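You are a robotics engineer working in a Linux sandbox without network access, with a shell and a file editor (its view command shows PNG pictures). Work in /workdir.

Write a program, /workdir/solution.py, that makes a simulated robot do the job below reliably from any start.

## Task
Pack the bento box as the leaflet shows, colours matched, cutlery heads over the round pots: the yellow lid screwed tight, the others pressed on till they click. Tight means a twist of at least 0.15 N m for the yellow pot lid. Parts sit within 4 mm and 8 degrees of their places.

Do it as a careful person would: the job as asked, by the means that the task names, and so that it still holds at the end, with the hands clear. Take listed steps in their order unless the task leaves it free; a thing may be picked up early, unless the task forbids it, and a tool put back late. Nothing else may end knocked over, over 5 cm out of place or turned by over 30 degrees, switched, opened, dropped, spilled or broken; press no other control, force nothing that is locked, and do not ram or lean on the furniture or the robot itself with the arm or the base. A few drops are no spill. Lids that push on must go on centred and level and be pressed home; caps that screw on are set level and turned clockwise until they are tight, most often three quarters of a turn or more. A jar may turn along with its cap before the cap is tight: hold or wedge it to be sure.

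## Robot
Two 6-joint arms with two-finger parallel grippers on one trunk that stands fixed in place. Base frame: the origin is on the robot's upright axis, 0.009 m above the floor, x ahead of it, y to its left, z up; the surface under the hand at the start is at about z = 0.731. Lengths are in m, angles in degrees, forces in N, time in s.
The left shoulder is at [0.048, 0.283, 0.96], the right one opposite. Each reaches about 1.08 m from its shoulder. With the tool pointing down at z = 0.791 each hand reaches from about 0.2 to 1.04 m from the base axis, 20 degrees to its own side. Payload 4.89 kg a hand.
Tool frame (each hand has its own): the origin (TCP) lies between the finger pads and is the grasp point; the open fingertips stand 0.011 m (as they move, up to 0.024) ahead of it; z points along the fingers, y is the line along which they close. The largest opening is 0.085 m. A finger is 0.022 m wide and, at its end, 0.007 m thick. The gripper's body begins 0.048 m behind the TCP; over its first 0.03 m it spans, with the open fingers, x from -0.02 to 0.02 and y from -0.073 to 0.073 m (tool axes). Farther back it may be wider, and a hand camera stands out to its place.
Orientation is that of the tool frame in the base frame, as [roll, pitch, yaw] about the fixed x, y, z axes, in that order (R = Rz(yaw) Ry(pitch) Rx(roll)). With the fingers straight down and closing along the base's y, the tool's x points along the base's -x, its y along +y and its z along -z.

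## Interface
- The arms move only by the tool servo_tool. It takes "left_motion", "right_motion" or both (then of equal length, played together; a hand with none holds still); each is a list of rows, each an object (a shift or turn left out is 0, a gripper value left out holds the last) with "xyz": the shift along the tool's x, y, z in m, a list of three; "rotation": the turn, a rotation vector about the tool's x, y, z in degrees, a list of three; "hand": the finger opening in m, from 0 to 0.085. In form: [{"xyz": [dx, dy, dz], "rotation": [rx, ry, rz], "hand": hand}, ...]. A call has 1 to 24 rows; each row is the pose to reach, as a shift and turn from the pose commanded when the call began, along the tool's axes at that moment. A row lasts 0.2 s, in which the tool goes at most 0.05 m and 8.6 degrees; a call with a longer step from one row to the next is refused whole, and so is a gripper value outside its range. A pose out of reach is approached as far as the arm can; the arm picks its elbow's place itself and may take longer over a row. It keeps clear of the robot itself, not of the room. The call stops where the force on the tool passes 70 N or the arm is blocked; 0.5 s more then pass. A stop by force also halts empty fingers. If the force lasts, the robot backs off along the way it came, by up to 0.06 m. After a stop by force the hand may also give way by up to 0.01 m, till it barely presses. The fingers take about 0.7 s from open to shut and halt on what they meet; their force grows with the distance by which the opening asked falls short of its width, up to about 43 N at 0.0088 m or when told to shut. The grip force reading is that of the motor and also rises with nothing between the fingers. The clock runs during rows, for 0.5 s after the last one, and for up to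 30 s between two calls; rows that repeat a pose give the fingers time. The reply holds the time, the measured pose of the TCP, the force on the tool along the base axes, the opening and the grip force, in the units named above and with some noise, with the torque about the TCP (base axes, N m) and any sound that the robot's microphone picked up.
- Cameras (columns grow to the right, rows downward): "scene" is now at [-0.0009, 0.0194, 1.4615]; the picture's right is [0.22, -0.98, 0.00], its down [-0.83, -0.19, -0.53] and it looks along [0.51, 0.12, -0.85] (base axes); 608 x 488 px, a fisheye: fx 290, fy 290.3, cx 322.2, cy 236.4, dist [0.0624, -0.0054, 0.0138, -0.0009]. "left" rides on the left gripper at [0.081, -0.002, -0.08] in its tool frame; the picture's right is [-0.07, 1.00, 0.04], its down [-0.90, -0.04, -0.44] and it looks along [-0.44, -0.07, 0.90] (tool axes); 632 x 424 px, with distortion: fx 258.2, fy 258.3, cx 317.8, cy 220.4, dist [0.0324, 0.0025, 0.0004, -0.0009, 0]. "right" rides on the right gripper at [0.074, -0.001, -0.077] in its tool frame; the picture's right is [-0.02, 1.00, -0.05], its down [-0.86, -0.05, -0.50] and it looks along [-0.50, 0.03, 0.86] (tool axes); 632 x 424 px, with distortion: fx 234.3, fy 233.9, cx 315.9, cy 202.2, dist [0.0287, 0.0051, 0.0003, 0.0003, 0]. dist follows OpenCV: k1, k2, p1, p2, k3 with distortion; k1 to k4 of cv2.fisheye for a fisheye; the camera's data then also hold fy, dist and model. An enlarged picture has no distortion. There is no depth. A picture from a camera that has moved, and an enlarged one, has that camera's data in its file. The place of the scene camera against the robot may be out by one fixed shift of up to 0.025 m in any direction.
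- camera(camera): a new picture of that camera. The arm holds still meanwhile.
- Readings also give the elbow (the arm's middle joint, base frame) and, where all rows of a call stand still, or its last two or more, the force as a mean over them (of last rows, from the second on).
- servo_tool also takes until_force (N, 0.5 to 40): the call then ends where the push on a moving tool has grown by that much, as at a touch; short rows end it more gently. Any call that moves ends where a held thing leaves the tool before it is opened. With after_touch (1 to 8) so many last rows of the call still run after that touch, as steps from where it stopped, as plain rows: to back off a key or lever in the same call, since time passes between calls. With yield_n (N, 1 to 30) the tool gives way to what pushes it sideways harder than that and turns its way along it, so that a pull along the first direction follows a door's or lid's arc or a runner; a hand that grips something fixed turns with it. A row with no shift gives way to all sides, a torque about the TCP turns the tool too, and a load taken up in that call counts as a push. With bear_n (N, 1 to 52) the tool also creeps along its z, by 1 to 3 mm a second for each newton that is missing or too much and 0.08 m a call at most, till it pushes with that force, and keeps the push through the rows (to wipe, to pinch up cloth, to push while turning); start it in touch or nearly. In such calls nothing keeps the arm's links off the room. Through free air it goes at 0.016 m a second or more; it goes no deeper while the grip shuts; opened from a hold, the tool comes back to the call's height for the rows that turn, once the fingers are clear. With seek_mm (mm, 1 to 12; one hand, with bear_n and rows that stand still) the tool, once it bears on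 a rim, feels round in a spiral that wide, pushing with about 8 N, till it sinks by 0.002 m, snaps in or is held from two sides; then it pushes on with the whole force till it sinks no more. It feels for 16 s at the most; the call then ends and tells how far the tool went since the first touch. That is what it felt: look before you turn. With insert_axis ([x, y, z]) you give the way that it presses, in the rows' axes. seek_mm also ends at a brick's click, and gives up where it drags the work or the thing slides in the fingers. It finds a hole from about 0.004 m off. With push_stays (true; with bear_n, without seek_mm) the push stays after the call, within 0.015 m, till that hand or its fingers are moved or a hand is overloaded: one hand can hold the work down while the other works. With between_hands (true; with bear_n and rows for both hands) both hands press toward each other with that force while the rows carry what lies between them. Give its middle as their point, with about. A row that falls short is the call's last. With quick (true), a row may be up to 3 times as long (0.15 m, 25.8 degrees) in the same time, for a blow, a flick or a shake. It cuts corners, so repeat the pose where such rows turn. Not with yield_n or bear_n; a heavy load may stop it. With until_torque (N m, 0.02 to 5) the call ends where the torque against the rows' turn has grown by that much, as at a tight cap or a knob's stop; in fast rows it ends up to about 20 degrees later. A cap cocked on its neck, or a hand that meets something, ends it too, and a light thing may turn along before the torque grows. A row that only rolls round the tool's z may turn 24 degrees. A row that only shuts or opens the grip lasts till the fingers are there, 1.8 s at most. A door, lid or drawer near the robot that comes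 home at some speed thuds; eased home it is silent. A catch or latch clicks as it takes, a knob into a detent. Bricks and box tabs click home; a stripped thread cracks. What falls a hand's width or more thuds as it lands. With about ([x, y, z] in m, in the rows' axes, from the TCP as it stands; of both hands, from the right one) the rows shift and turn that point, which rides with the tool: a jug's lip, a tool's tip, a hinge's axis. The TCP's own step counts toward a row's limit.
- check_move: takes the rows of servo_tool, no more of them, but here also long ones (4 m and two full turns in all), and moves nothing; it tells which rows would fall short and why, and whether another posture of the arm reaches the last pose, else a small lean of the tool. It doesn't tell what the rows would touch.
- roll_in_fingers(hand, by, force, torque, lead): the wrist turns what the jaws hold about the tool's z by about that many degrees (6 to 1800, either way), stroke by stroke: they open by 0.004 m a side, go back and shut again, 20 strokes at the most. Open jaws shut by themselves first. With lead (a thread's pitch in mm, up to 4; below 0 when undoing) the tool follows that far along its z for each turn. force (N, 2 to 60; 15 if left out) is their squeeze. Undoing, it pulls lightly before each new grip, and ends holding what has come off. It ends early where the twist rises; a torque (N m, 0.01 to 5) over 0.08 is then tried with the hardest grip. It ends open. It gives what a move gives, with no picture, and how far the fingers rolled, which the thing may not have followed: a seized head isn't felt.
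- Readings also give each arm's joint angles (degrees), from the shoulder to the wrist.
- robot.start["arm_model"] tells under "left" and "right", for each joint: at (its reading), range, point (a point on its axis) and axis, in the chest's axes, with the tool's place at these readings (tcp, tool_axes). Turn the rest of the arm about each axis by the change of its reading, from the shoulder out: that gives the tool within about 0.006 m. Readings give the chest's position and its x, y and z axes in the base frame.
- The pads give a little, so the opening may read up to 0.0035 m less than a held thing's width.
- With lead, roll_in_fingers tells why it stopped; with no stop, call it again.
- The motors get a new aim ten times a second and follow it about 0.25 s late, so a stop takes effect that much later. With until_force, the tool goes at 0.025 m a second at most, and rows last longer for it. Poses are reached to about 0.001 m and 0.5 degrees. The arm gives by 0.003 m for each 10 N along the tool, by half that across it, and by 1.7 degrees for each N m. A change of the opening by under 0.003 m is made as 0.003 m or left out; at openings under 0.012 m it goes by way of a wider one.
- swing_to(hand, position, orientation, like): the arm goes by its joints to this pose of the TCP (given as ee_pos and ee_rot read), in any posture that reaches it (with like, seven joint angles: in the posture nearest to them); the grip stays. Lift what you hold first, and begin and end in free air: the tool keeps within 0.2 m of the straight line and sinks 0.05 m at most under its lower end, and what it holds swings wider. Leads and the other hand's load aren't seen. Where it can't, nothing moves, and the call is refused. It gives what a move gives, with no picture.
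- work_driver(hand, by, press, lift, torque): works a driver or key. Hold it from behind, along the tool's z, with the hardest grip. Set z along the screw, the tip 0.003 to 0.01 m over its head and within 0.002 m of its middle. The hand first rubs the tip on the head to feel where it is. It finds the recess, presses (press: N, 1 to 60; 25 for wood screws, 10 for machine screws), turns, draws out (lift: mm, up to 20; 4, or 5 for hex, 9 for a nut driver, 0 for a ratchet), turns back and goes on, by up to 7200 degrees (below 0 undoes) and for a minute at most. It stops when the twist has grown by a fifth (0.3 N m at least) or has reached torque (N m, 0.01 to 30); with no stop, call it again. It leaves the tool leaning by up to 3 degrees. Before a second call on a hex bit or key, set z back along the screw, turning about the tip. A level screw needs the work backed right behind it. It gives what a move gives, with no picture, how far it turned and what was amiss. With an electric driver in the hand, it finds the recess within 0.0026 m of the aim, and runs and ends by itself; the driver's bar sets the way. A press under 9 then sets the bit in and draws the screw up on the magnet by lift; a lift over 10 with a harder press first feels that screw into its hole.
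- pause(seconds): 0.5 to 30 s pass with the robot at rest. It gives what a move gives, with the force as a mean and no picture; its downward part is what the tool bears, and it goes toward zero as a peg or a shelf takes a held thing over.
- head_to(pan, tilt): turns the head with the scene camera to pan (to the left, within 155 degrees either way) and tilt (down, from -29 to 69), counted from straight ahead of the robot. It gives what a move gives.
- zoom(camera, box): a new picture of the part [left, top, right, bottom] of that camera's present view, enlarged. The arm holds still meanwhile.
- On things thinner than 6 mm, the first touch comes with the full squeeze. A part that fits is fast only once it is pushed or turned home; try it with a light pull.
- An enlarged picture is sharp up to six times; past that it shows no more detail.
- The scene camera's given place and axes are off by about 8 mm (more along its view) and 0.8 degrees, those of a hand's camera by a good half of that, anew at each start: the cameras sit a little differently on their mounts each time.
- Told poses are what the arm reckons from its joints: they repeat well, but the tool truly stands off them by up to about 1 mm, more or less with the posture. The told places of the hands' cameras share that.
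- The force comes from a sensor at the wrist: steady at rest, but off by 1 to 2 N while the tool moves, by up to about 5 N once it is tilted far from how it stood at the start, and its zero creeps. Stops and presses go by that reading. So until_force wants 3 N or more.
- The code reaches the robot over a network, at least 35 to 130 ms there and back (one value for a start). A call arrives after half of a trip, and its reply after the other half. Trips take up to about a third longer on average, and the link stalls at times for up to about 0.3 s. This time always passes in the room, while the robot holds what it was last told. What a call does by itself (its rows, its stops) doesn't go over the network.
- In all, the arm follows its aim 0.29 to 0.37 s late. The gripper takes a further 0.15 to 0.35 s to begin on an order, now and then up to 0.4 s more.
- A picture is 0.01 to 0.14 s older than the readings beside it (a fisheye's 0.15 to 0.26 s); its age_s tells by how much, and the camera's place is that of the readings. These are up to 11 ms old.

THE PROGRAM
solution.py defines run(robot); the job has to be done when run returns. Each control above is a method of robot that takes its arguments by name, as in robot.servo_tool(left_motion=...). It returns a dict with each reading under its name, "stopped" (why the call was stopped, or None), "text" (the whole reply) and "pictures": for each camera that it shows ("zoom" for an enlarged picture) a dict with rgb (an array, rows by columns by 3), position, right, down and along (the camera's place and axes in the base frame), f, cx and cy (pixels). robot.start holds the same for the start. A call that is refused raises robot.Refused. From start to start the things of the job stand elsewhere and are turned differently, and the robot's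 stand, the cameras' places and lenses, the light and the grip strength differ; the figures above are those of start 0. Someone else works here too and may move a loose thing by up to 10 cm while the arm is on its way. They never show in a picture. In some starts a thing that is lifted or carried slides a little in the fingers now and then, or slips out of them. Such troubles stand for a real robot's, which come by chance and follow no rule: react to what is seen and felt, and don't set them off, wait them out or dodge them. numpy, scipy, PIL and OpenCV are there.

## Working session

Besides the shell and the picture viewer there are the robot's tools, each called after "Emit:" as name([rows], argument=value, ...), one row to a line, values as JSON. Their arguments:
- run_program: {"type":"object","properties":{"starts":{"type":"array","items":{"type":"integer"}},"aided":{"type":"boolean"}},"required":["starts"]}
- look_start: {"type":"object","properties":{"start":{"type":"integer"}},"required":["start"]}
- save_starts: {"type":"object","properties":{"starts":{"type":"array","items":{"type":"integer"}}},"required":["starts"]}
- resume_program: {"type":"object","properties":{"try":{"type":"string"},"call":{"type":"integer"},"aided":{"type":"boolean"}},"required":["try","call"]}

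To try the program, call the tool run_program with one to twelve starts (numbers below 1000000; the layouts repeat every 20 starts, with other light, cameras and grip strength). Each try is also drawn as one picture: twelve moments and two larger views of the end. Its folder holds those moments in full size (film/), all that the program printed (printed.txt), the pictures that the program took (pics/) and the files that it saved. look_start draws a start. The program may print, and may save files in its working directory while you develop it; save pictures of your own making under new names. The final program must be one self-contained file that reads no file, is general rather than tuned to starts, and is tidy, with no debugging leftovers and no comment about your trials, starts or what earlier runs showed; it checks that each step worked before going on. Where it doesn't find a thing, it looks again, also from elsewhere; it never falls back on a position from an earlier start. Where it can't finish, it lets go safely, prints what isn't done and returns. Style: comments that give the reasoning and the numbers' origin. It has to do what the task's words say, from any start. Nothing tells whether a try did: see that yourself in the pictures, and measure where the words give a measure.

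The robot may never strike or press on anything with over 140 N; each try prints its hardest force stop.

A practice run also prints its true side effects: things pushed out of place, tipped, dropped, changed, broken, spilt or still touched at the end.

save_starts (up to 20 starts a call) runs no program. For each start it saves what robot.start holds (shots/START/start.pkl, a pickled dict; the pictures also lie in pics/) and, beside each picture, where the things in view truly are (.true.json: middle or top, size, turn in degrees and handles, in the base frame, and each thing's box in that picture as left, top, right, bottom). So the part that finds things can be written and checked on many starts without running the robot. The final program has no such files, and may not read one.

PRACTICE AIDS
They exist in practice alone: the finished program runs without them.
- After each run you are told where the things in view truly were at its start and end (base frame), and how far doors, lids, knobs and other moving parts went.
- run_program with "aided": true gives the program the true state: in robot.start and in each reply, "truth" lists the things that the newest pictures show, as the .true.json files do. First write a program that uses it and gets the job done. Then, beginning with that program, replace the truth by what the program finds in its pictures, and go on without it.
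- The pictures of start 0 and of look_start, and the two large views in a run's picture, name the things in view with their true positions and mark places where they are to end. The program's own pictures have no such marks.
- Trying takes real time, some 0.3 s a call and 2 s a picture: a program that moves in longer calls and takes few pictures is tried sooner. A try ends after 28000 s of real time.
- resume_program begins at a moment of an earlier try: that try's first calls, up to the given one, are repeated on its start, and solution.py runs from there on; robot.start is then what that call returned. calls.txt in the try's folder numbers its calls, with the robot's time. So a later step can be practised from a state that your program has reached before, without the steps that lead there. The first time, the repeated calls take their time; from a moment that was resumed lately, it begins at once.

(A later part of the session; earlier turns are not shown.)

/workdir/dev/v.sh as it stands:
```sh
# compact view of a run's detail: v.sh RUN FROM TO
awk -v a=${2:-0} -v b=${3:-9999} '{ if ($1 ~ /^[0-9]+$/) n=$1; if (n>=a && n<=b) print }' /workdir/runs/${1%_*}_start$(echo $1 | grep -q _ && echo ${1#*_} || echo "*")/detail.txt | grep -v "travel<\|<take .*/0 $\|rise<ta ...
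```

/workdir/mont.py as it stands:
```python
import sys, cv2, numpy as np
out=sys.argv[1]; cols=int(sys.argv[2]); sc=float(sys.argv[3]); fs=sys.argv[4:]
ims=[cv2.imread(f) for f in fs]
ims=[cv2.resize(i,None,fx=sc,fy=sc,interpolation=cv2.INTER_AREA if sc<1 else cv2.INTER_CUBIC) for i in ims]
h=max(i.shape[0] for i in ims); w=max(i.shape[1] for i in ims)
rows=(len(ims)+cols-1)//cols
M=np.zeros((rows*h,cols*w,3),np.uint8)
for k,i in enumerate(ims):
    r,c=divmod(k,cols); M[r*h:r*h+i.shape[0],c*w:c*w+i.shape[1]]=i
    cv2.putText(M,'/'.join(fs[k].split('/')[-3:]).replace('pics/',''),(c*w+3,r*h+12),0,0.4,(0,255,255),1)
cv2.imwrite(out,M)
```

Emit:
run_program(starts=[242,243,244,245,246,247,248,253,254,255,258,259])

```text
start 242: the program ran to its end; ended at 1037 s after 570 calls; force stops 0; side effects: none; picture: runs/081_start242/film.png
truly, at the start (base frame, m): bento box middle [0.68, 0.01, 0.769], turned -95.0 degrees; ice pack middle [0.539, 0.074, 0.754], turned 163.0 degrees; divider middle [0.487, -0.132, 0.759], turned -4.0 degrees; divider middle [0.496, -0.171, 0.759], turned -4.0 degrees; lettuce tub middle [0.61, -0.198, 0.751], turned 62.0 degrees; mince tub middle [0.81, -0.157, 0.751], turned -109.0 degrees; salsa pot middle [0.734, -0.363, 0.751], turned 88.0 degrees; dressing pot middle [0.72, -0.186, 0.751], turned 103.0 degrees; travel fork middle [0.5, 0.459, 0.736], turned -86.0 degrees; travel spoon middle [0.469, 0.129, 0.736], turned -105.0 degrees; cutlery rest middle [0.569, 0.324, 0.738], turned -99.0 degrees; green tub lid middle [0.512, -0.42, 0.737], turned 51.0 degrees; brown tub lid middle [0.56, -0.298, 0.737], turned 176.0 degrees; red pot lid middle [0.805, -0.439, 0.737], turned 3.0 degrees; yellow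 pot lid middle [0.722, -0.526, 0.737], turned 158.0 degrees; bento lid middle [0.751, 0.328, 0.75], turned 180.0 degrees
truly, at the end (base frame, m): bento box middle [0.683, 0.012, 0.769], turned -95.0 degrees; ice pack middle [0.682, 0.012, 0.758], turned 85.0 degrees; mince tub middle [0.643, 0.078, 0.755], turned -95.0 degrees; cutlery rest middle [0.683, 0.013, 0.789], turned -95.0 degrees; bento lid middle [0.683, 0.012, 0.818], turned -95.0 degrees
the ice pack is no longer where it was seen; trying again
left: [] calls 570 cpu 77

start 243: the program ran to its end; ended at 1069 s after 606 calls; force stops 0; side effects: none; picture: runs/081_start243/film.png
truly, at the start (base frame, m): bento box middle [0.553, -0.025, 0.781], turned -167.0 degrees; ice pack middle [0.385, -0.187, 0.767], turned 164.0 degrees; divider middle [0.602, -0.279, 0.772], turned 105.0 degrees; divider middle [0.638, -0.269, 0.772], turned 105.0 degrees; lettuce tub middle [0.511, -0.275, 0.764], turned -92.0 degrees; mince tub middle [0.385, -0.336, 0.764], turned 157.0 degrees; salsa pot middle [0.643, -0.523, 0.764], turned 115.0 degrees; dressing pot middle [0.72, -0.229, 0.764], turned 30.0 degrees; travel fork middle [0.361, 0.277, 0.749], turned -103.0 degrees; travel spoon middle [0.338, 0.089, 0.749], turned -96.0 degrees; cutlery rest middle [0.425, 0.239, 0.751], turned -100.0 degrees; green tub lid middle [0.376, -0.476, 0.75], turned 119.0 degrees; brown tub lid middle [0.66, -0.441, 0.75], turned 24.0 degrees; red pot lid middle [0.469, -0.536, 0.75], turned 130.0 degrees; yellow pot lid middle [0.463, -0.609, 0.75], turned -99.0 degrees; bento lid middle [0.618, 0.205, 0.763], turned 178.0 degrees
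truly, at the end (base frame, m): bento box middle [0.557, -0.023, 0.781], turned -167.0 degrees; ice pack middle [0.557, -0.023, 0.771], turned 14.0 degrees; divider middle [0.498, -0.036, 0.771], turned -166.0 degrees; divider middle [0.616, -0.01, 0.771], turned -167.0 degrees; lettuce tub middle [0.626, -0.053, 0.768], turned -167.0 degrees; dressing pot middle [0.488, 0.006, 0.768], turned -50.0 degrees; travel fork middle [0.561, -0.038, 0.806], turned -166.0 degrees; cutlery rest middle [0.558, -0.024, 0.801], turned -167.0 degrees; brown tub lid middle [0.606, 0.034, 0.785], turned 13.0 degrees; bento lid middle [0.557, -0.023, 0.829], turned -167.0 degrees; divider rack middle [0.62, -0.274, 0.753], turned -75.0 degrees
the salsa pot slipped in the fingers; trying again
the mince tub slipped in the fingers; trying again
left: [] calls 606 cpu 71

start 244: the program ran to its end; ended at 1367 s after 496 calls; force stops 0; side effects: bento divider1 on the floor; picture: runs/081_start244/film.png
truly, at the start (base frame, m): bento box middle [0.589, 0.079, 0.783], turned 105.0 degrees; ice pack middle [0.451, 0.013, 0.768], turned 21.0 degrees; divider middle [0.74, -0.12, 0.774], turned 88.0 degrees; divider middle [0.777, -0.121, 0.774], turned 88.0 degrees; lettuce tub middle [0.615, -0.111, 0.765], turned 60.0 degrees; mince tub middle [0.542, -0.211, 0.765], turned -15.0 degrees; salsa pot middle [0.768, 0.03, 0.765], turned 77.0 degrees; dressing pot middle [0.556, -0.428, 0.765], turned 49.0 degrees; travel fork middle [0.386, 0.455, 0.751], turned -84.0 degrees; travel spoon middle [0.399, 0.23, 0.751], turned 101.0 degrees; cutlery rest middle [0.529, 0.363, 0.753], turned -99.0 degrees; green tub lid middle [0.746, -0.262, 0.752],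 turned -85.0 degrees; brown tub lid middle [0.646, -0.238, 0.752], turned 178.0 degrees; red pot lid middle [0.527, -0.342, 0.752], turned 41.0 degrees; yellow pot lid middle [0.467, -0.116, 0.752], turned 91.0 degrees; bento lid middle [0.717, 0.413, 0.764], turned -1.0 degrees
truly, at the end (base frame, m): bento box middle [0.589, 0.079, 0.783], turned 105.0 degrees; ice pack middle [0.589, 0.08, 0.773], turned 105.0 degrees; divider middle [0.573, 0.137, 0.773], turned -75.0 degrees; divider middle [-0.085, -0.531, 0.008], turned -11.0 degrees; lettuce tub middle [0.615, -0.111, 0.765], turned 60.0 degrees; mince tub middle [0.542, -0.211, 0.765], turned -15.0 degrees; salsa pot middle [0.768, 0.03, 0.765], turned 77.0 degrees; dressing pot middle [0.556, -0.428, 0.765], turned 49.0 degrees; travel fork middle [0.386, 0.455, 0.751], turned -84.0 degrees; travel spoon middle [0.399, 0.23, 0.751], turned 101.0 degrees; cutlery rest middle [0.529, 0.363, 0.753], turned -99.0 degrees; green tub lid middle [0.746, -0.262, 0.752], turned -85.0 degrees; brown tub lid middle [0.646, -0.238, 0.752], turned 178.0 degrees; red pot lid middle [0.527, -0.342, 0.752], turned 41.0 degrees; yellow pot lid middle [0.467, -0.116, 0.752], turned 91.0 degrees; bento lid middle [0.717, 0.413, 0.764], turned -1.0 degrees
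the divider slipped in the fingers; trying again
the divider slipped in the fingers; trying again
the divider has to be set down for another grasp; trying again
the divider is not where it was seen; trying again
the divider is not where it was seen; trying again
the divider is not where it was seen; trying again
the divider is not where it was seen; trying again
the divider is not where it was seen; trying again
the divider is not where it was seen; trying again
the divider is not where it was seen; trying again
the divider is not where it was seen; trying again
the divider is not where it was seen; trying again
gave up: the divider is not where it was seen
left: [['divider'], ['lettuce tub', 'mince tub', 'salsa pot', 'dressing pot'], ['green lid', 'brown lid', 'red lid', 'yellow lid'], ['cutlery rest'], ['spoon', 'fork'], ['box lid']] calls 496 cpu 769

start 245: the program ran to its end; ended at 1000 s after 555 calls; force stops 0; side effects: none; picture: runs/081_start245/film.png
truly, at the start (base frame, m): bento box middle [0.493, 0.083, 0.777], turned -100.0 degrees; ice pack middle [0.317, 0.048, 0.762], turned 4.0 degrees; divider middle [0.673, 0.099, 0.768], turned -111.0 degrees; divider middle [0.638, 0.112, 0.768], turned -111.0 degrees; lettuce tub middle [0.434, -0.171, 0.759], turned -175.0 degrees; mince tub middle [0.627, -0.139, 0.759], turned -131.0 degrees; salsa pot middle [0.377, -0.251, 0.759], turned 175.0 degrees; dressing pot middle [0.572, -0.288, 0.759], turned -53.0 degrees; travel fork middle [0.351, 0.226, 0.744], turned 86.0 degrees; travel spoon middle [0.433, 0.355, 0.744], turned 83.0 degrees; cutlery rest middle [0.534, 0.378, 0.747], turned -101.0 degrees; green tub lid middle [0.47, -0.298, 0.745], turned -32.0 degrees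; brown tub lid middle [0.378, -0.398, 0.745], turned 33.0 degrees; red pot lid middle [0.713, -0.354, 0.745], turned -32.0 degrees; yellow pot lid middle [0.624, -0.469, 0.745], turned -151.0 degrees; bento lid middle [0.731, 0.38, 0.758], turned 79.0 degrees
truly, at the end (base frame, m): bento box middle [0.497, 0.085, 0.777], turned -100.0 degrees; divider middle [0.487, 0.026, 0.767], turned -101.0 degrees; divider middle [0.508, 0.146, 0.767], turned -100.0 degrees; lettuce tub middle [0.552, 0.138, 0.764], turned -100.0 degrees; mince tub middle [0.463, 0.154, 0.764], turned -100.0 degrees; salsa pot middle [0.53, 0.016, 0.764], turned 164.0 degrees; dressing pot middle [0.442, 0.032, 0.764], turned -69.0 degrees; travel fork middle [0.512, 0.084, 0.803], turned -100.0 degrees; travel spoon middle [0.483, 0.089, 0.803], turned -100.0 degrees; cutlery rest middle [0.497, 0.085, 0.797], turned -100.0 degrees; green tub lid middle [0.552, 0.138, 0.781], turned 80.0 degrees; red pot lid middle [0.53, 0.016, 0.781], turned -45.0 degrees; bento lid middle [0.497, 0.085, 0.826], turned 80.0 degrees
left: [] calls 555 cpu 94

start 246: the program ran to its end; ended at 1048 s after 568 calls; force stops 0; side effects: none; picture: runs/081_start246/film.png
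truly, at the start (base frame, m): bento box middle [0.564, -0.009, 0.77], turned -90.0 degrees; ice pack middle [0.454, 0.148, 0.756], turned 88.0 degrees; divider middle [0.508, -0.247, 0.761], turned -155.0 degrees; divider middle [0.492, -0.213, 0.761], turned -155.0 degrees; lettuce tub middle [0.603, -0.234, 0.752], turned -93.0 degrees; mince tub middle [0.579, -0.315, 0.752], turned 175.0 degrees; salsa pot middle [0.707, -0.177, 0.752], turned 45.0 degrees; dressing pot middle [0.37, -0.462, 0.752], turned 55.0 degrees; travel fork middle [0.37, 0.03, 0.737], turned 94.0 degrees; travel spoon middle [0.449, 0.419, 0.737], turned 107.0 degrees; cutlery rest middle [0.677, 0.179, 0.74], turned 159.0 degrees; green tub lid middle [0.71, -0.287, 0.738], turned 26.0 degrees; brown tub lid middle [0.436, -0.337, 0.738], turned -151.0 degrees; red pot lid middle [0.649, -0.445, 0.738], turned 166.0 degrees; yellow pot lid middle [0.569, -0.567, 0.738], turned -114.0 degrees; bento lid middle [0.638, 0.421, 0.751], turned 122.0 degrees
truly, at the end (base frame, m): bento box middle [0.566, -0.008, 0.77], turned -90.0 degrees; ice pack middle [0.567, -0.008, 0.76], turned 90.0 degrees; divider middle [0.567, 0.053, 0.76], turned -90.0 degrees; divider middle [0.567, -0.068, 0.76], turned -91.0 degrees; lettuce tub middle [0.611, 0.053, 0.757], turned 90.0 degrees; mince tub middle [0.522, 0.054, 0.757], turned -90.0 degrees; salsa pot middle [0.612, -0.069, 0.757], turned 45.0 degrees; travel fork middle [0.58, -0.006, 0.796], turned -90.0 degrees; travel spoon middle [0.551, -0.007, 0.796], turned -90.0 degrees; cutlery rest middle [0.566, -0.008, 0.79], turned -90.0 degrees; green tub lid middle [0.611, 0.053, 0.774], turned -90.0 degrees; brown tub lid middle [0.522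, 0.054, 0.774], turned -91.0 degrees; red pot lid middle [0.612, -0.069, 0.774], turned 165.0 degrees; bento lid middle [0.566, -0.008, 0.818], turned -90.0 degrees; divider rack middle [0.5, -0.23, 0.742], turned 25.0 degrees
left: [] calls 568 cpu 60

start 247: the program ran to its end; ended at 1118 s after 585 calls; force stops 0; side effects: none; picture: runs/081_start247/film.png
truly, at the start (base frame, m): bento box middle [0.543, 0.033, 0.785], turned 168.0 degrees; ice pack middle [0.355, 0.044, 0.77], turned 168.0 degrees; divider middle [0.352, -0.171, 0.776], turned -39.0 degrees; divider middle [0.329, -0.199, 0.776], turned -39.0 degrees; lettuce tub middle [0.55, -0.16, 0.767], turned 96.0 degrees; mince tub middle [0.717, -0.189, 0.767], turned -68.0 degrees; salsa pot middle [0.339, -0.429, 0.767], turned 164.0 degrees; dressing pot middle [0.43, -0.31, 0.767], turned -25.0 degrees; travel fork middle [0.343, 0.447, 0.753], turned -92.0 degrees; travel spoon middle [0.345, 0.263, 0.753], turned -104.0 degrees; cutlery rest middle [0.44, 0.3, 0.755], turned -91.0 degrees; green tub lid middle [0.53, -0.308, 0.754], turned 78.0 degrees; brown tub lid middle [0.454, -0.16, 0.754], turned -10.0 degrees; red pot lid middle [0.629, -0.287, 0.754], turned -143.0 degrees; yellow pot lid middle [0.619, -0.413, 0.754], turned 4.0 degrees; bento lid middle [0.588, 0.308, 0.766], turned -98.0 degrees
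truly, at the end (base frame, m): bento box middle [0.546, 0.03, 0.785], turned 168.0 degrees; lettuce tub middle [0.595, -0.025, 0.771], turned 168.0 degrees; mince tub middle [0.614, 0.06, 0.771], turned -12.0 degrees; dressing pot middle [0.497, 0.087, 0.771], turned 53.0 degrees; cutlery rest middle [0.546, 0.031, 0.804], turned 167.0 degrees; green tub lid middle [0.595, -0.025, 0.788], turned -12.0 degrees; brown tub lid middle [0.614, 0.06, 0.788], turned -13.0 degrees; red pot lid middle [0.479, 0.001, 0.788], turned -65.0 degrees; yellow pot lid middle [0.497, 0.087, 0.788], turned -40.0 degrees; bento lid middle [0.546, 0.03, 0.832], turned 168.0 degrees
the salsa pot has to be set down for another grasp; trying again
left: [] calls 585 cpu 72

start 248: the program ran to its end; ended at 1192 s after 621 calls; force stops 0; side effects: none; picture: runs/081_start248/film.png
truly, at the start (base frame, m): bento box middle [0.706, -0.012, 0.769], turned -85.0 degrees; ice pack middle [0.538, 0.021, 0.754], turned -3.0 degrees; divider middle [0.643, -0.569, 0.759], turned 92.0 degrees; divider middle [0.682, -0.567, 0.759], turned -88.0 degrees; lettuce tub middle [0.483, -0.189, 0.75], turned -19.0 degrees; mince tub middle [0.556, -0.296, 0.75], turned 81.0 degrees; salsa pot middle [0.753, -0.535, 0.75], turned -82.0 degrees; dressing pot middle [0.535, -0.117, 0.75], turned -11.0 degrees; travel fork middle [0.475, 0.049, 0.735], turned 77.0 degrees; travel spoon middle [0.425, 0.326, 0.735], turned 99.0 degrees; cutlery rest middle [0.499, 0.269, 0.738], turned -92.0 degrees; green tub lid middle [0.507, -0.379, 0.736], turned -17.0 degrees; brown tub lid middle [0.503, -0.532, 0.736], turned -93.0 degrees; red pot lid middle [0.712, -0.399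, 0.736], turned -109.0 degrees; yellow pot lid middle [0.721, -0.284, 0.736], turned 34.0 degrees; bento lid middle [0.68, 0.31, 0.749], turned -94.0 degrees
truly, at the end (base frame, m): bento box middle [0.71, -0.011, 0.769], turned -85.0 degrees; ice pack middle [0.711, -0.011, 0.758], turned -85.0 degrees; lettuce tub middle [0.75, 0.056, 0.755], turned -85.0 degrees; mince tub middle [0.659, 0.048, 0.755], turned -85.0 degrees; salsa pot middle [0.762, -0.069, 0.755], turned -77.0 degrees; dressing pot middle [0.671, -0.078, 0.755], turned -14.0 degrees; travel fork middle [0.725, -0.01, 0.795], turned -85.0 degrees; travel spoon middle [0.695, -0.012, 0.795], turned -84.0 degrees; cutlery rest middle [0.71, -0.011, 0.789], turned -84.0 degrees; green tub lid middle [0.75, 0.056, 0.773], turned -85.0 degrees; red pot lid middle [0.762, -0.069, 0.773], turned -104.0 degrees; yellow pot lid middle [0.671, -0.078, 0.773], turned 178.0 degrees; bento lid middle [0.71, -0.011, 0.818], turned 95.0 degrees
the divider is not where it was seen; trying again
the divider slipped in the fingers; trying again
left: [] calls 621 cpu 133

start 253: the program ran to its end; ended at 1221 s after 668 calls; force stops 0; side effects: none; picture: runs/081_start253/film.png
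truly, at the start (base frame, m): bento box middle [0.647, 0.074, 0.777], turned -65.0 degrees; ice pack middle [0.472, 0.232, 0.764], turned 10.0 degrees; divider middle [0.653, -0.121, 0.764], turned 75.0 degrees; divider middle [0.709, -0.117, 0.769], turned 74.0 degrees; lettuce tub middle [0.49, -0.274, 0.761], turned 54.0 degrees; mince tub middle [0.775, 0.118, 0.761], turned 90.0 degrees; salsa pot middle [0.513, -0.169, 0.761], turned 82.0 degrees; dressing pot middle [0.777, -0.119, 0.761], turned -56.0 degrees; travel fork middle [0.662, 0.24, 0.747], turned -3.0 degrees; travel spoon middle [0.465, 0.477, 0.747], turned 79.0 degrees; cutlery rest middle [0.522, 0.39, 0.75], turned -94.0 degrees; green tub lid middle [0.513, -0.348, 0.748], turned 23.0 degrees; brown tub lid middle [0.704, -0.287, 0.748], turned 105.0 degrees; red pot lid middle [0.469, 0.024, 0.748], turned 120.0 degrees; yellow pot lid middle [0.625, -0.411, 0.748], turned 12.0 degrees; bento lid middle [0.725, 0.428, 0.76], turned 57.0 degrees
truly, at the end (base frame, m): bento box middle [0.65, 0.075, 0.777], turned -65.0 degrees; ice pack middle [0.65, 0.076, 0.768], turned 115.0 degrees; divider middle [0.626, 0.126, 0.768], turned -65.0 degrees; divider middle [0.673, 0.025, 0.768], turned -65.0 degrees; mince tub middle [0.589, 0.11, 0.765], turned 115.0 degrees; dressing pot middle [0.636, 0.008, 0.765], turned -34.0 degrees; travel fork middle [0.662, 0.081, 0.801], turned -65.0 degrees; travel spoon middle [0.637, 0.071, 0.801], turned -65.0 degrees; cutlery rest middle [0.65, 0.076, 0.795], turned -65.0 degrees; red pot lid middle [0.71, 0.042, 0.781], turned 145.0 degrees; bento lid middle [0.65, 0.075, 0.821], turned -65.0 degrees
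the ice pack slipped in the fingers; trying again
the ice pack is not seen in the fingers; trying again
the mince tub does not go in; trying again
the cutlery rest slipped in the fingers; trying again
left: [] calls 668 cpu 83

start 254: the program ran to its end; ended at 1923 s after 736 calls; force stops 0; side effects: none; picture: runs/081_start254/film.png
truly, at the start (base frame, m): bento box middle [0.587, 0.004, 0.766], turned -8.0 degrees; ice pack middle [0.397, -0.012, 0.752], turned -176.0 degrees; divider middle [0.529, 0.179, 0.757], turned -169.0 degrees; divider middle [0.507, 0.226, 0.752], turned -169.0 degrees; lettuce tub middle [0.644, -0.168, 0.75], turned 60.0 degrees; mince tub middle [0.382, -0.204, 0.75], turned -103.0 degrees; salsa pot middle [0.606, -0.264, 0.75], turned -141.0 degrees; dressing pot middle [0.754, -0.341, 0.75], turned 151.0 degrees; travel fork middle [0.369, 0.324, 0.736], turned 91.0 degrees; travel spoon middle [0.402, 0.131, 0.736], turned 40.0 degrees; cutlery rest middle [0.446, 0.334, 0.738], turned -95.0 degrees; green tub lid middle [0.427, -0.483, 0.737], turned 113.0 degrees; brown tub lid middle [0.516, -0.302, 0.737], turned 40.0 degrees; red pot lid middle [0.367, -0.345, 0.737], turned 16.0 degrees; yellow pot lid middle [0.589, -0.352, 0.737], turned 15.0 degrees; bento lid middle [0.638, 0.416, 0.749], turned -78.0 degrees
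truly, at the end (base frame, m): bento box middle [0.587, 0.004, 0.766], turned -8.0 degrees; divider middle [0.532, 0.011, 0.756], turned 172.0 degrees; divider middle [0.643, -0.004, 0.756], turned 171.0 degrees; dressing pot middle [0.713, -0.254, 0.75], turned 180.0 degrees; travel fork middle [0.369, 0.324, 0.736], turned 91.0 degrees; travel spoon middle [0.402, 0.131, 0.736], turned 40.0 degrees; cutlery rest middle [0.446, 0.334, 0.738], turned -95.0 degrees; green tub lid middle [0.427, -0.483, 0.737], turned 113.0 degrees; brown tub lid middle [0.516, -0.302, 0.737], turned 40.0 degrees; red pot lid middle [0.367, -0.345, 0.737], turned 16.0 degrees; bento lid middle [0.638, 0.416, 0.749], turned -78.0 degrees; divider rack middle [0.525, 0.196, 0.74], turned 11.0 degrees
the dressing pot slipped in the fingers; trying again
the fallen dressing pot slipped in the fingers; trying again
the dressing pot is not where it was seen; trying again
the fallen dressing pot is not where it was seen; trying again
the fallen dressing pot is not where it was seen; trying again
the fallen dressing pot is not where it was seen; trying again
the fallen dressing pot is not where it was seen; trying again
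the fallen dressing pot is not where it was seen; trying again
the fallen dressing pot is not where it was seen; trying again
no dressing pot is to be seen; trying again
the fallen dressing pot is not where it was seen; trying again
no dressing pot is to be seen; trying again
no dressing pot is to be seen; trying again
no dressing pot is to be seen; trying again
gave up: the fallen dressing pot is not where it was seen
left: [['dressing pot'], ['green lid', 'brown lid', 'red lid', 'yellow lid'], ['cutlery rest'], ['spoon', 'fork'], ['box lid']] calls 736 cpu 793

start 255: the program ran to its end; ended at 1176 s after 625 calls; force stops 0; side effects: none; picture: runs/081_start255/film.png
truly, at the start (base frame, m): bento box middle [0.645, 0.052, 0.772], turned 83.0 degrees; ice pack middle [0.413, 0.005, 0.757], turned 128.0 degrees; divider middle [0.398, -0.168, 0.762], turned -86.0 degrees; divider middle [0.361, -0.171, 0.762], turned -86.0 degrees; lettuce tub middle [0.558, -0.218, 0.754], turned 81.0 degrees; mince tub middle [0.513, -0.323, 0.754], turned 19.0 degrees; salsa pot middle [0.634, -0.113, 0.754], turned -5.0 degrees; dressing pot middle [0.521, -0.113, 0.754], turned -144.0 degrees; travel fork middle [0.396, 0.225, 0.739], turned -86.0 degrees; travel spoon middle [0.492, 0.502, 0.739], turned 10.0 degrees; cutlery rest middle [0.504, 0.336, 0.741], turned -102.0 degrees; green tub lid middle [0.684, -0.399, 0.74], turned 75.0 degrees; brown tub lid middle [0.322, -0.37, 0.74], turned -54.0 degrees; red pot lid middle [0.711, -0.241, 0.74], turned -42.0 degrees; yellow pot lid middle [0.501, -0.422, 0.74], turned -98.0 degrees; bento lid middle [0.681, 0.332, 0.753], turned -100.0 degrees
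truly, at the end (base frame, m): bento box middle [0.646, 0.053, 0.772], turned 83.0 degrees; ice pack middle [0.646, 0.053, 0.761], turned 83.0 degrees; lettuce tub middle [0.594, -0.003, 0.758], turned 83.0 degrees; salsa pot middle [0.61, 0.119, 0.758], turned -72.0 degrees; dressing pot middle [0.699, 0.109, 0.758], turned -157.0 degrees; travel spoon middle [0.661, 0.05, 0.797], turned 83.0 degrees; cutlery rest middle [0.647, 0.052, 0.791], turned 83.0 degrees; red pot lid middle [0.61, 0.119, 0.776], turned -50.0 degrees; bento lid middle [0.646, 0.053, 0.82], turned -97.0 degrees
the brown lid has to be set down for another grasp; trying again
left: [] calls 625 cpu 70

start 258: the program ran to its end; ended at 1892 s after 880 calls; force stops 0; side effects: none; picture: runs/081_start258/film.png
truly, at the start (base frame, m): bento box middle [0.584, 0.051, 0.776], turned -3.0 degrees; ice pack middle [0.299, 0.088, 0.762], turned 175.0 degrees; divider middle [0.369, -0.16, 0.762], turned 88.0 degrees; divider middle [0.425, -0.145, 0.767], turned 89.0 degrees; lettuce tub middle [0.477, -0.071, 0.759], turned -16.0 degrees; mince tub middle [0.537, -0.16, 0.759], turned -61.0 degrees; salsa pot middle [0.505, -0.339, 0.759], turned 162.0 degrees; dressing pot middle [0.495, -0.26, 0.759], turned -136.0 degrees; travel fork middle [0.318, 0.411, 0.745], turned 99.0 degrees; travel spoon middle [0.343, 0.185, 0.745], turned 98.0 degrees; cutlery rest middle [0.418, 0.112, 0.747], turned 96.0 degrees; green tub lid middle [0.694, -0.116, 0.746], turned -150.0 degrees; brown tub lid middle [0.409, -0.263, 0.746], turned -154.0 degrees; red pot lid middle [0.691, -0.347, 0.746], turned 36.0 degrees; yellow pot lid middle [0.331, -0.119, 0.746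], turned -92.0 degrees; bento lid middle [0.576, 0.387, 0.758], turned 61.0 degrees
truly, at the end (base frame, m): bento box middle [0.588, 0.052, 0.776], turned -4.0 degrees; lettuce tub middle [0.533, 0.097, 0.763], turned -4.0 degrees; mince tub middle [0.528, 0.014, 0.763], turned -4.0 degrees; cutlery rest middle [0.588, 0.052, 0.794], turned -4.0 degrees; green tub lid middle [0.533, 0.097, 0.779], turned 177.0 degrees; bento lid middle [0.588, 0.052, 0.82], turned -4.0 degrees
the divider is not where it was seen; trying again
the divider is not where it was seen; trying again
the divider is not where it was seen; trying again
the divider is not where it was seen; trying again
the divider is not where it was seen; trying again
the divider is not where it was seen; trying again
the divider is not where it was seen; trying again
the divider has to be set down for another grasp; trying again
the fork has to be set down for another grasp; trying again
left: [] calls 880 cpu 708

start 259: the program ran to its end; ended at 1108 s after 595 calls; force stops 0; side effects: none; picture: runs/081_start259/film.png
truly, at the start (base frame, m): bento box middle [0.533, -0.032, 0.774], turned -116.0 degrees; ice pack middle [0.37, -0.041, 0.76], turned 7.0 degrees; divider middle [0.601, -0.225, 0.765], turned 105.0 degrees; divider middle [0.641, -0.227, 0.765], turned 105.0 degrees; lettuce tub middle [0.671, -0.099, 0.757], turned -119.0 degrees; mince tub middle [0.384, -0.485, 0.757], turned 168.0 degrees; salsa pot middle [0.43, -0.588, 0.757], turned 99.0 degrees; dressing pot middle [0.833, -0.335, 0.757], turned -148.0 degrees; travel fork middle [0.351, 0.167, 0.742], turned -57.0 degrees; travel spoon middle [0.328, 0.404, 0.742], turned 95.0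 degrees; cutlery rest middle [0.408, 0.275, 0.745], turned -85.0 degrees; green tub lid middle [0.444, -0.356, 0.743], turned -140.0 degrees; brown tub lid middle [0.389, -0.223, 0.743], turned 94.0 degrees; red pot lid middle [0.67, -0.335, 0.743], turned -152.0 degrees; yellow pot lid middle [0.665, -0.444, 0.743], turned -54.0 degrees; bento lid middle [0.62, 0.329, 0.756], turned 111.0 degrees
truly, at the end (base frame, m): bento box middle [0.539, -0.031, 0.774], turned -117.0 degrees; ice pack middle [0.54, -0.031, 0.764], turned 63.0 degrees; divider middle [0.513, -0.082, 0.764], turned -118.0 degrees; divider middle [0.566, 0.023, 0.764], turned -116.0 degrees; lettuce tub middle [0.604, 0.003, 0.761], turned -117.0 degrees; dressing pot middle [0.474, -0.064, 0.761], turned 117.0 degrees; travel fork middle [0.552, -0.036, 0.799], turned -117.0 degrees; cutlery rest middle [0.539, -0.031, 0.793], turned -117.0 degrees; brown tub lid middle [0.527, 0.042, 0.778], turned -117.0 degrees; red pot lid middle [0.55, -0.104, 0.778], turned -178.0 degrees; bento lid middle [0.539, -0.031, 0.821], turned -117.0 degrees
the spoon has to be set down for another grasp; trying again
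left: [] calls 595 cpu 69
```

```bash
cd /workdir && grep -n -E '^(==== state|!!!!)' runs/081_start244/detail.txt | cut -c1-110 | head -8; W=200 sh dev/v.sh 081_244 112 205 | grep -v 'fit held' | cut -c1-210
```

```text
33:==== state 52 left [['ice pack']] cpu 61
78:==== state 81 left [['divider', 'divider']] cpu 62
99:!!!! 98 the divider slipped in the fingers; trying again
146:==== state 131 left [['divider']] cpu 63
167:!!!! 148 the divider slipped in the fingers; trying again
227:!!!! 184 the divider has to be set down for another grasp; trying again
251:!!!! 196 the divider is not where it was seen; trying again
280:!!!! 213 the divider is not where it was seen; trying again
112 r move<rise<lift 5 p [740.6 -121.2 821.8] [-179.9 0.2 -91.9] F [0.5 0.7 -0.7] T [-0.09 0.07 0.00] w 4.0/25 
113 r move<lift<bring_in 7 p [741.0 -121.0 891.3] [179.7 0.0 -91.9] F [0.3 -0.1 0.2] T [0.02 0.04 0.00] w 4.0/25 
 116 fit find_box box 1.00 d [0.6 0.6 0.0] [0.0 0.0 -0.1] at [588.7 79.2 745.3] 105.3
 116 fit remeasure ribs 1.00 d [-0.4 -0.0 0.0] [0.0 0.0 -0.1] at [588.9 79.6 749.3] -164.8
== held divider seen [-0.1 0.1 -0.0] tilt 0.1
118 r move<set_in<bring_in 4 p [572.8 137.8 890.9] [-180.0 0.1 105.3] F [0.7 0.0 0.0] T [0.00 0.08 0.00] w 4.0/24 
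119 r feel<lower 5 p [572.7 137.7 871.6] [-180.0 0.1 105.3] F [0.7 0.5 0.0] T [-0.06 0.09 0.01] w 4.0/25 
120 r feel<set_down<lower 24 p [572.3 137.6 836.1] [-180.0 0.1 105.3] F [0.5 0.3 0.5] T [-0.03 0.06 0.01] w 4.0/25 
121 r feel<set_down<lower 24 p [573.0 137.8 800.6] [-180.0 0.1 105.3] F [0.5 0.3 0.8] T [-0.02 0.07 0.00] w 4.0/25 
122 r feel<set_down<lower 4 p [572.6 137.5 800.5] [179.9 0.3 105.4] F [0.7 0.3 2.0] T [-0.19 0.11 -0.01] w 4.0/25 stopped in row 4 (
== lower divider True off [0.1 -0.2 -0.5] [-0.1 -0.3 0.1]
 123 fit <genexpr> box 0.98 d [-0.3 0.2 0.6] [0.0 0.0 0.0] at [588.6 78.8 745.8] 105.3
124 r fingers<let_go<bring_in 2 p [572.8 137.4 800.5] [179.9 -0.2 105.4] F [0.3 0.3 0.0] T [-0.03 0.04 0.01] w 13.9/0 
125 r move<withdraw<let_go 5 p [572.8 137.6 815.2] [179.9 -0.2 105.4] F [1.4 0.5 -0.5] T [-0.06 0.18 0.00] w 13.9/0 
126 r move<rise<withdraw 5 p [572.7 137.2 861.6] [179.9 -0.2 105.4] F [0.4 0.6 -0.2] T [-0.07 0.07 0.00] w 13.9/0 
 129 fit find_box box 0.84 d [0.0 -0.0 0.0] [0.0 0.0 0.1] at [588.7 79.2 745.2] 105.4
130 r move<inspect 2 p [585.2 93.9 892.2] [-179.7 0.2 105.4] F [0.3 0.2 0.1] T [-0.02 0.04 0.00] w 85.1/0 
 131 fit inspect divider 0.84 d [1.2 0.5 0.0] [0.0 0.0 -0.2] at [572.2 137.8 749.3] 105.4
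==== state 131 left [['divider']] cpu 63
 134 search divider [1.00 1.00 1.00 0.68 0.47 0.37] [776.1 -122.7 751.5] 88.1
 136 search divider [1.00 1.00 1.00 1.00 0.49 0.30] [776.3 -122.5 750.9] 88.0
== approach divider [776.3 -122.5 750.8] 88.0 merit 8.1 room 28.8
 141 fit take divider 1.00 d [0.1 0.0 0.0] [0.0 0.0 0.0] at [776.3 -122.3 750.8] 88.0
 138 fit take divider 0.86 d [0.6 0.3 -1.0] [0.0 0.0 0.0] at [776.0 -121.7 749.8] 88.0
 138 fit take divider 0.86 d [5.0 0.1 -8.9] [0.0 0.0 0.0] at [776.0 -121.7 749.8] 88.0
 138 fit take divider 0.86 d [-3.7 0.4 6.9] [0.0 0.0 0.0] at [776.0 -121.7 749.8] 88.0
143 r fingers<grips<take 2 p [776.5 -122.9 801.7] [179.9 0.1 -91.8] F [0.2 0.4 1.2] T [-0.06 0.03 0.01] w 4.0/26 
144 r move<rise<lift 5 p [776.6 -122.7 821.5] [179.9 0.1 -91.8] F [0.9 0.7 0.2] T [-0.09 0.13 -0.01] w 4.0/26 
145 r move<lift<bring_in 7 p [775.7 -122.9 891.5] [179.9 0.1 -91.8] F [0.5 0.0 0.1] T [0.00 0.07 -0.01] w 4.0/25 
147 r fingers<grips<set_aside<bring_in 2 p [647.9 60.7 891.2] [180.0 0.3 141.9] F [0.8 0.9 0.2] T [-0.12 0.11 0.00] w 0.0/22 
148 r fingers<let_go<set_aside<bring_in 2 p [647.9 60.7 891.2] [180.0 0.3 141.9] F [0.8 0.7 0.6] T [-0.08 0.11 0.00] w 13.9/0 
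!!!! 148 the divider slipped in the fingers; trying again
 152 search divider [0.47 0.46 0.44 0.43 0.29 0.22] [599.0 44.8 750.6] 137.3
 152 search flat divider [0.34 0.31 0.29 0.28 0.27 0.14] [595.2 28.2 750.7] 129.3
 152 askew divider 0.91 [601.1 -6.2 695.1] tilt 57
 152 askew divider 0.65 [579.5 26.1 764.7] tilt 65
 152 askew divider 0.57 [608.7 36.6 751.1] tilt 29
 152 askew divider 0.78 [605.2 1.5 675.8] tilt 36
 152 askew divider 0.99 [589.8 4.2 732.5] tilt 71
 152 askew flat divider 0.99 [603.1 25.1 770.2] tilt 25
 152 askew flat divider 0.99 [603.1 25.2 770.4] tilt 25
 152 askew flat divider 0.98 [603.1 25.2 770.4] tilt 25
 152 askew flat divider 0.98 [603.1 25.3 770.7] tilt 25
 152 askew flat divider 0.98 [603.1 25.1 770.3] tilt 25
 154 search divider [0.48 0.47 0.36 0.34 0.32 0.22] [611.9 37.4 770.2] 117.8
 154 search flat divider [0.34 0.33 0.29 0.26] [609.0 15.6 770.2] 117.8
 154 askew divider 0.67 [621.6 20.1 760.3] tilt 46
 154 askew divider 0.72 [623.7 27.3 775.5] tilt 54
 154 askew divider 0.68 [624.4 32.2 777.6] tilt 63
 154 askew flat divider 1.00 [603.7 25.6 771.9] tilt 25
 154 askew flat divider 1.00 [603.7 25.6 772.0] tilt 25
 154 askew flat divider 1.00 [603.7 25.6 771.9] tilt 25
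 154 askew flat divider 1.00 [603.7 25.6 771.9] tilt 25
== approach flat divider [603.7 25.6 771.9] 117.4 merit 8.4 room 7.2
 159 fit take flat divider 0.99 d [0.9 -0.3 0.0] [-0.0 -0.0 -0.1] at [603.5 26.5 772.3] 117.4
 156 fit take flat divider 0.94 d [0.9 -0.1 1.2] [-0.0 -0.0 -0.1] at [603.2 26.7 773.7] 117.2
 156 fit take flat divider 0.94 d [-5.6 -0.2 -4.9] [-0.0 -0.0 -0.1] at [603.2 26.7 773.8] 117.2
 156 fit take flat divider 0.94 d [7.5 -0.0 7.4] [-0.0 -0.0 -0.1] at [603.2 26.7 773.7] 117.2
161 l fingers<grips<take 2 p [592.4 35.0 801.9] [167.1 -21.8 122.3] F [1.2 0.4 1.4] T [-0.07 0.21 0.07] w 44.9/28 
162 l move<rise<lift 5 p [592.3 35.1 822.0] [167.1 -21.9 122.3] F [1.7 0.4 0.1] T [-0.10 0.24 0.08] w 44.9/29 
163 l move<lift<bring_in 7 p [591.6 35.0 890.0] [167.0 -21.7 122.3] F [1.6 0.6 0.0] T [-0.11 0.23 0.06] w 44.9/29 
165 l move<hand_over<bring_in 24 p [491.1 186.1 1041.4] [-105.8 -46.6 157.9] F [2.2 1.1 2.6] T [0.35 -0.18 -0.20] w 44.9/29 
166 l move<hand_over<bring_in 16 p [479.8 0.4 1025.4] [-68.8 -18.8 147.9] F [3.8 2.5 3.3] T [0.59 -0.41 -0.36] w 44.9/28 
167 r move<hand_over<bring_in 15 p [540.0 -30.5 1079.9] [-159.0 -18.6 148.1] F [-0.2 0.1 0.4] T [0.01 -0.03 0.03] w 24.1/0 
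168 r feel<hand_over<bring_in 15 p [527.5 -35.1 1053.2] [-159.0 -18.6 148.1] F [-0.7 0.2 0.8] T [0.01 -0.13 0.03] w 24.1/0 
169 r fingers<grips<hand_over<bring_in 2 p [527.6 -34.8 1053.0] [-159.0 -18.5 147.9] F [0.0 2.2 1.0] T [-0.03 -0.17 -0.05] w 4.0/26 
170 l fingers<hand_over<bring_in 2 p [479.3 0.9 1025.6] [-68.9 -18.8 147.9] F [3.6 2.0 3.0] T [0.49 -0.39 -0.36] w 60.4/0 
171 l move<hand_over<bring_in 7 p [510.9 68.7 997.9] [-68.9 -18.8 147.9] F [3.1 1.8 3.2] T [0.52 -0.39 -0.30] w 60.4/0 
== free [420.0 -420.0 745.2] -0
175 r fingers<grips<set_aside<bring_in 2 p [450.1 -420.3 1130.1] [-179.9 0.0 -179.9] F [1.0 0.0 0.3] T [0.01 0.15 0.01] w 4.0/25 
177 r move<put_down<set_aside 2 p [443.6 -420.8 904.3] [-179.9 0.0 -179.9] F [1.4 0.3 0.8] T [-0.03 0.21 0.02] w 4.0/25 
178 r feel<lower 6 p [443.9 -420.8 880.2] [-179.9 0.0 -179.9] F [0.5 0.3 0.2] T [-0.05 0.07 0.02] w 4.0/25 
179 r feel<set_down<lower 24 p [443.7 -420.2 844.4] [-179.9 0.0 -179.9] F [1.1 -0.1 0.0] T [0.01 0.16 0.02] w 4.0/25 
180 r feel<set_down<lower 24 p [443.7 -420.3 809.1] [-179.9 0.0 -179.9] F [1.5 -0.5 0.4] T [0.08 0.20 0.01] w 4.0/25 
181 r feel<set_down<lower 4 p [443.8 -420.4 808.9] [-179.9 0.0 -179.9] F [1.2 -0.5 1.0] T [0.09 0.15 0.01] w 4.0/26 stopped in row 4 (
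== lower divider True off [-0.5 -0.3 -0.8] [0.1 -0.0 -0.1]
182 r fingers<let_go<set_aside<bring_in 2 p [443.8 -420.4 808.9] [-179.9 0.0 -179.9] F [0.9 -0.4 0.4] T [0.07 0.12 0.01] w 13.9/0 heard: thud, thud
183 r move<withdraw<let_go 5 p [443.3 -420.4 823.7] [-179.9 0.0 -179.9] F [0.9 0.1 0.0] T [-0.01 0.13 0.01] w 13.9/0 
184 r move<rise<withdraw 4 p [443.3 -420.6 861.6] [-179.9 0.0 -179.9] F [0.7 0.0 0.5] T [0.01 0.11 0.01] w 13.9/0 
!!!! 184 the divider has to be set down for another grasp; trying again
185 r move<withdraw 5 p [443.4 -420.6 877.0] [-179.9 0.0 -179.9] F [0.7 0.1 0.0] T [-0.01 0.11 0.00] w 13.9/0 
186 r move<rise<withdraw 2 p [443.4 -420.7 887.0] [-179.9 0.0 -179.9] F [0.7 -0.1 -0.4] T [0.01 0.11 0.02] w 13.9/0 
 188 search divider [0.51 0.42 0.40 0.30 0.13 0.12] [406.3 -430.2 745.0] 95.9
 190 search divider [0.44 0.44 0.22 0.21 0.09 0.08] [392.4 -448.1 745.0] 59.5
 190 search flat divider [0.60 0.37 0.37 0.09 0.08] [405.2 -406.9 745.6] 95.9
 192 search divider [0.37 0.34 0.34 0.28 0.28 0.27] [396.6 -415.6 745.2] 66.9
 193 search divider [0.67 0.67 0.64 0.42 0.37 0.19] [410.3 -294.6 745.2] 96.5
 193 search flat divider [0.71 0.70 0.67 0.63 0.39 0.28] [395.3 -308.0 745.2] 96.0
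 195 search divider [0.43 0.43 0.43 0.43 0.35 0.25] [415.7 -298.3 745.2] 95.7
 195 search flat divider [0.44 0.44 0.44 0.44] [396.5 -300.8 745.3] 95.8
 195 askew divider 0.65 [414.9 -290.9 784.2] tilt 2
 195 askew divider 0.55 [413.9 -281.6 792.2] tilt 21
 195 askew flat divider 0.62 [391.9 -278.6 841.3] tilt 13
 196 search divider [0.45 0.43 0.43 0.37 0.34 0.00] [377.2 -247.7 745.6] 137.5
 196 search flat divider [0.36 0.36 0.36 0.28 0.27 0.23] [394.2 -281.3 745.3] 95.7
 196 askew divider 0.57 [377.9 -246.2 742.1] tilt 2
 196 askew divider 0.90 [575.1 -238.2 687.4] tilt 13
 196 askew divider 0.82 [555.0 -234.6 713.4] tilt 23
 196 askew flat divider 0.71 [396.3 -230.4 778.3] tilt 58
!!!! 196 the divider is not where it was seen; trying again
197 r move<withdraw 5 p [410.2 -294.4 876.5] [180.0 -0.1 96.3] F [0.6 -0.1 0.3] T [0.03 0.10 0.00] w 85.1/0 
198 r move<rise<withdraw 2 p [410.3 -294.5 886.9] [180.0 -0.1 96.3] F [0.6 0.5 -0.7] T [-0.06 0.09 0.01] w 85.1/0 
204 swing right [0.360 -0.420 0.932] like [-27 -26 0 141 -65 -90 -0] got [-26 5 0 117 -58 -90 0] None
```

```bash
cd /workdir && ls runs/081_start244/dbg/*.jpg | sed -n 14,22p | tr '\n' ' '; python3 mont.py /tmp/m.png 3 0.8 runs/081_start244/dbg/{048,049,050,188,193}.jpg
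```

```text
runs/081_start244/dbg/036.jpg runs/081_start244/dbg/046.jpg runs/081_start244/dbg/048.jpg runs/081_start244/dbg/049.jpg runs/081_start244/dbg/050.jpg runs/081_start244/dbg/051.jpg runs/081_start244/dbg/052.jpg runs/081_start244/dbg/054.jpg runs/081_start244/dbg/056.jpg 
```

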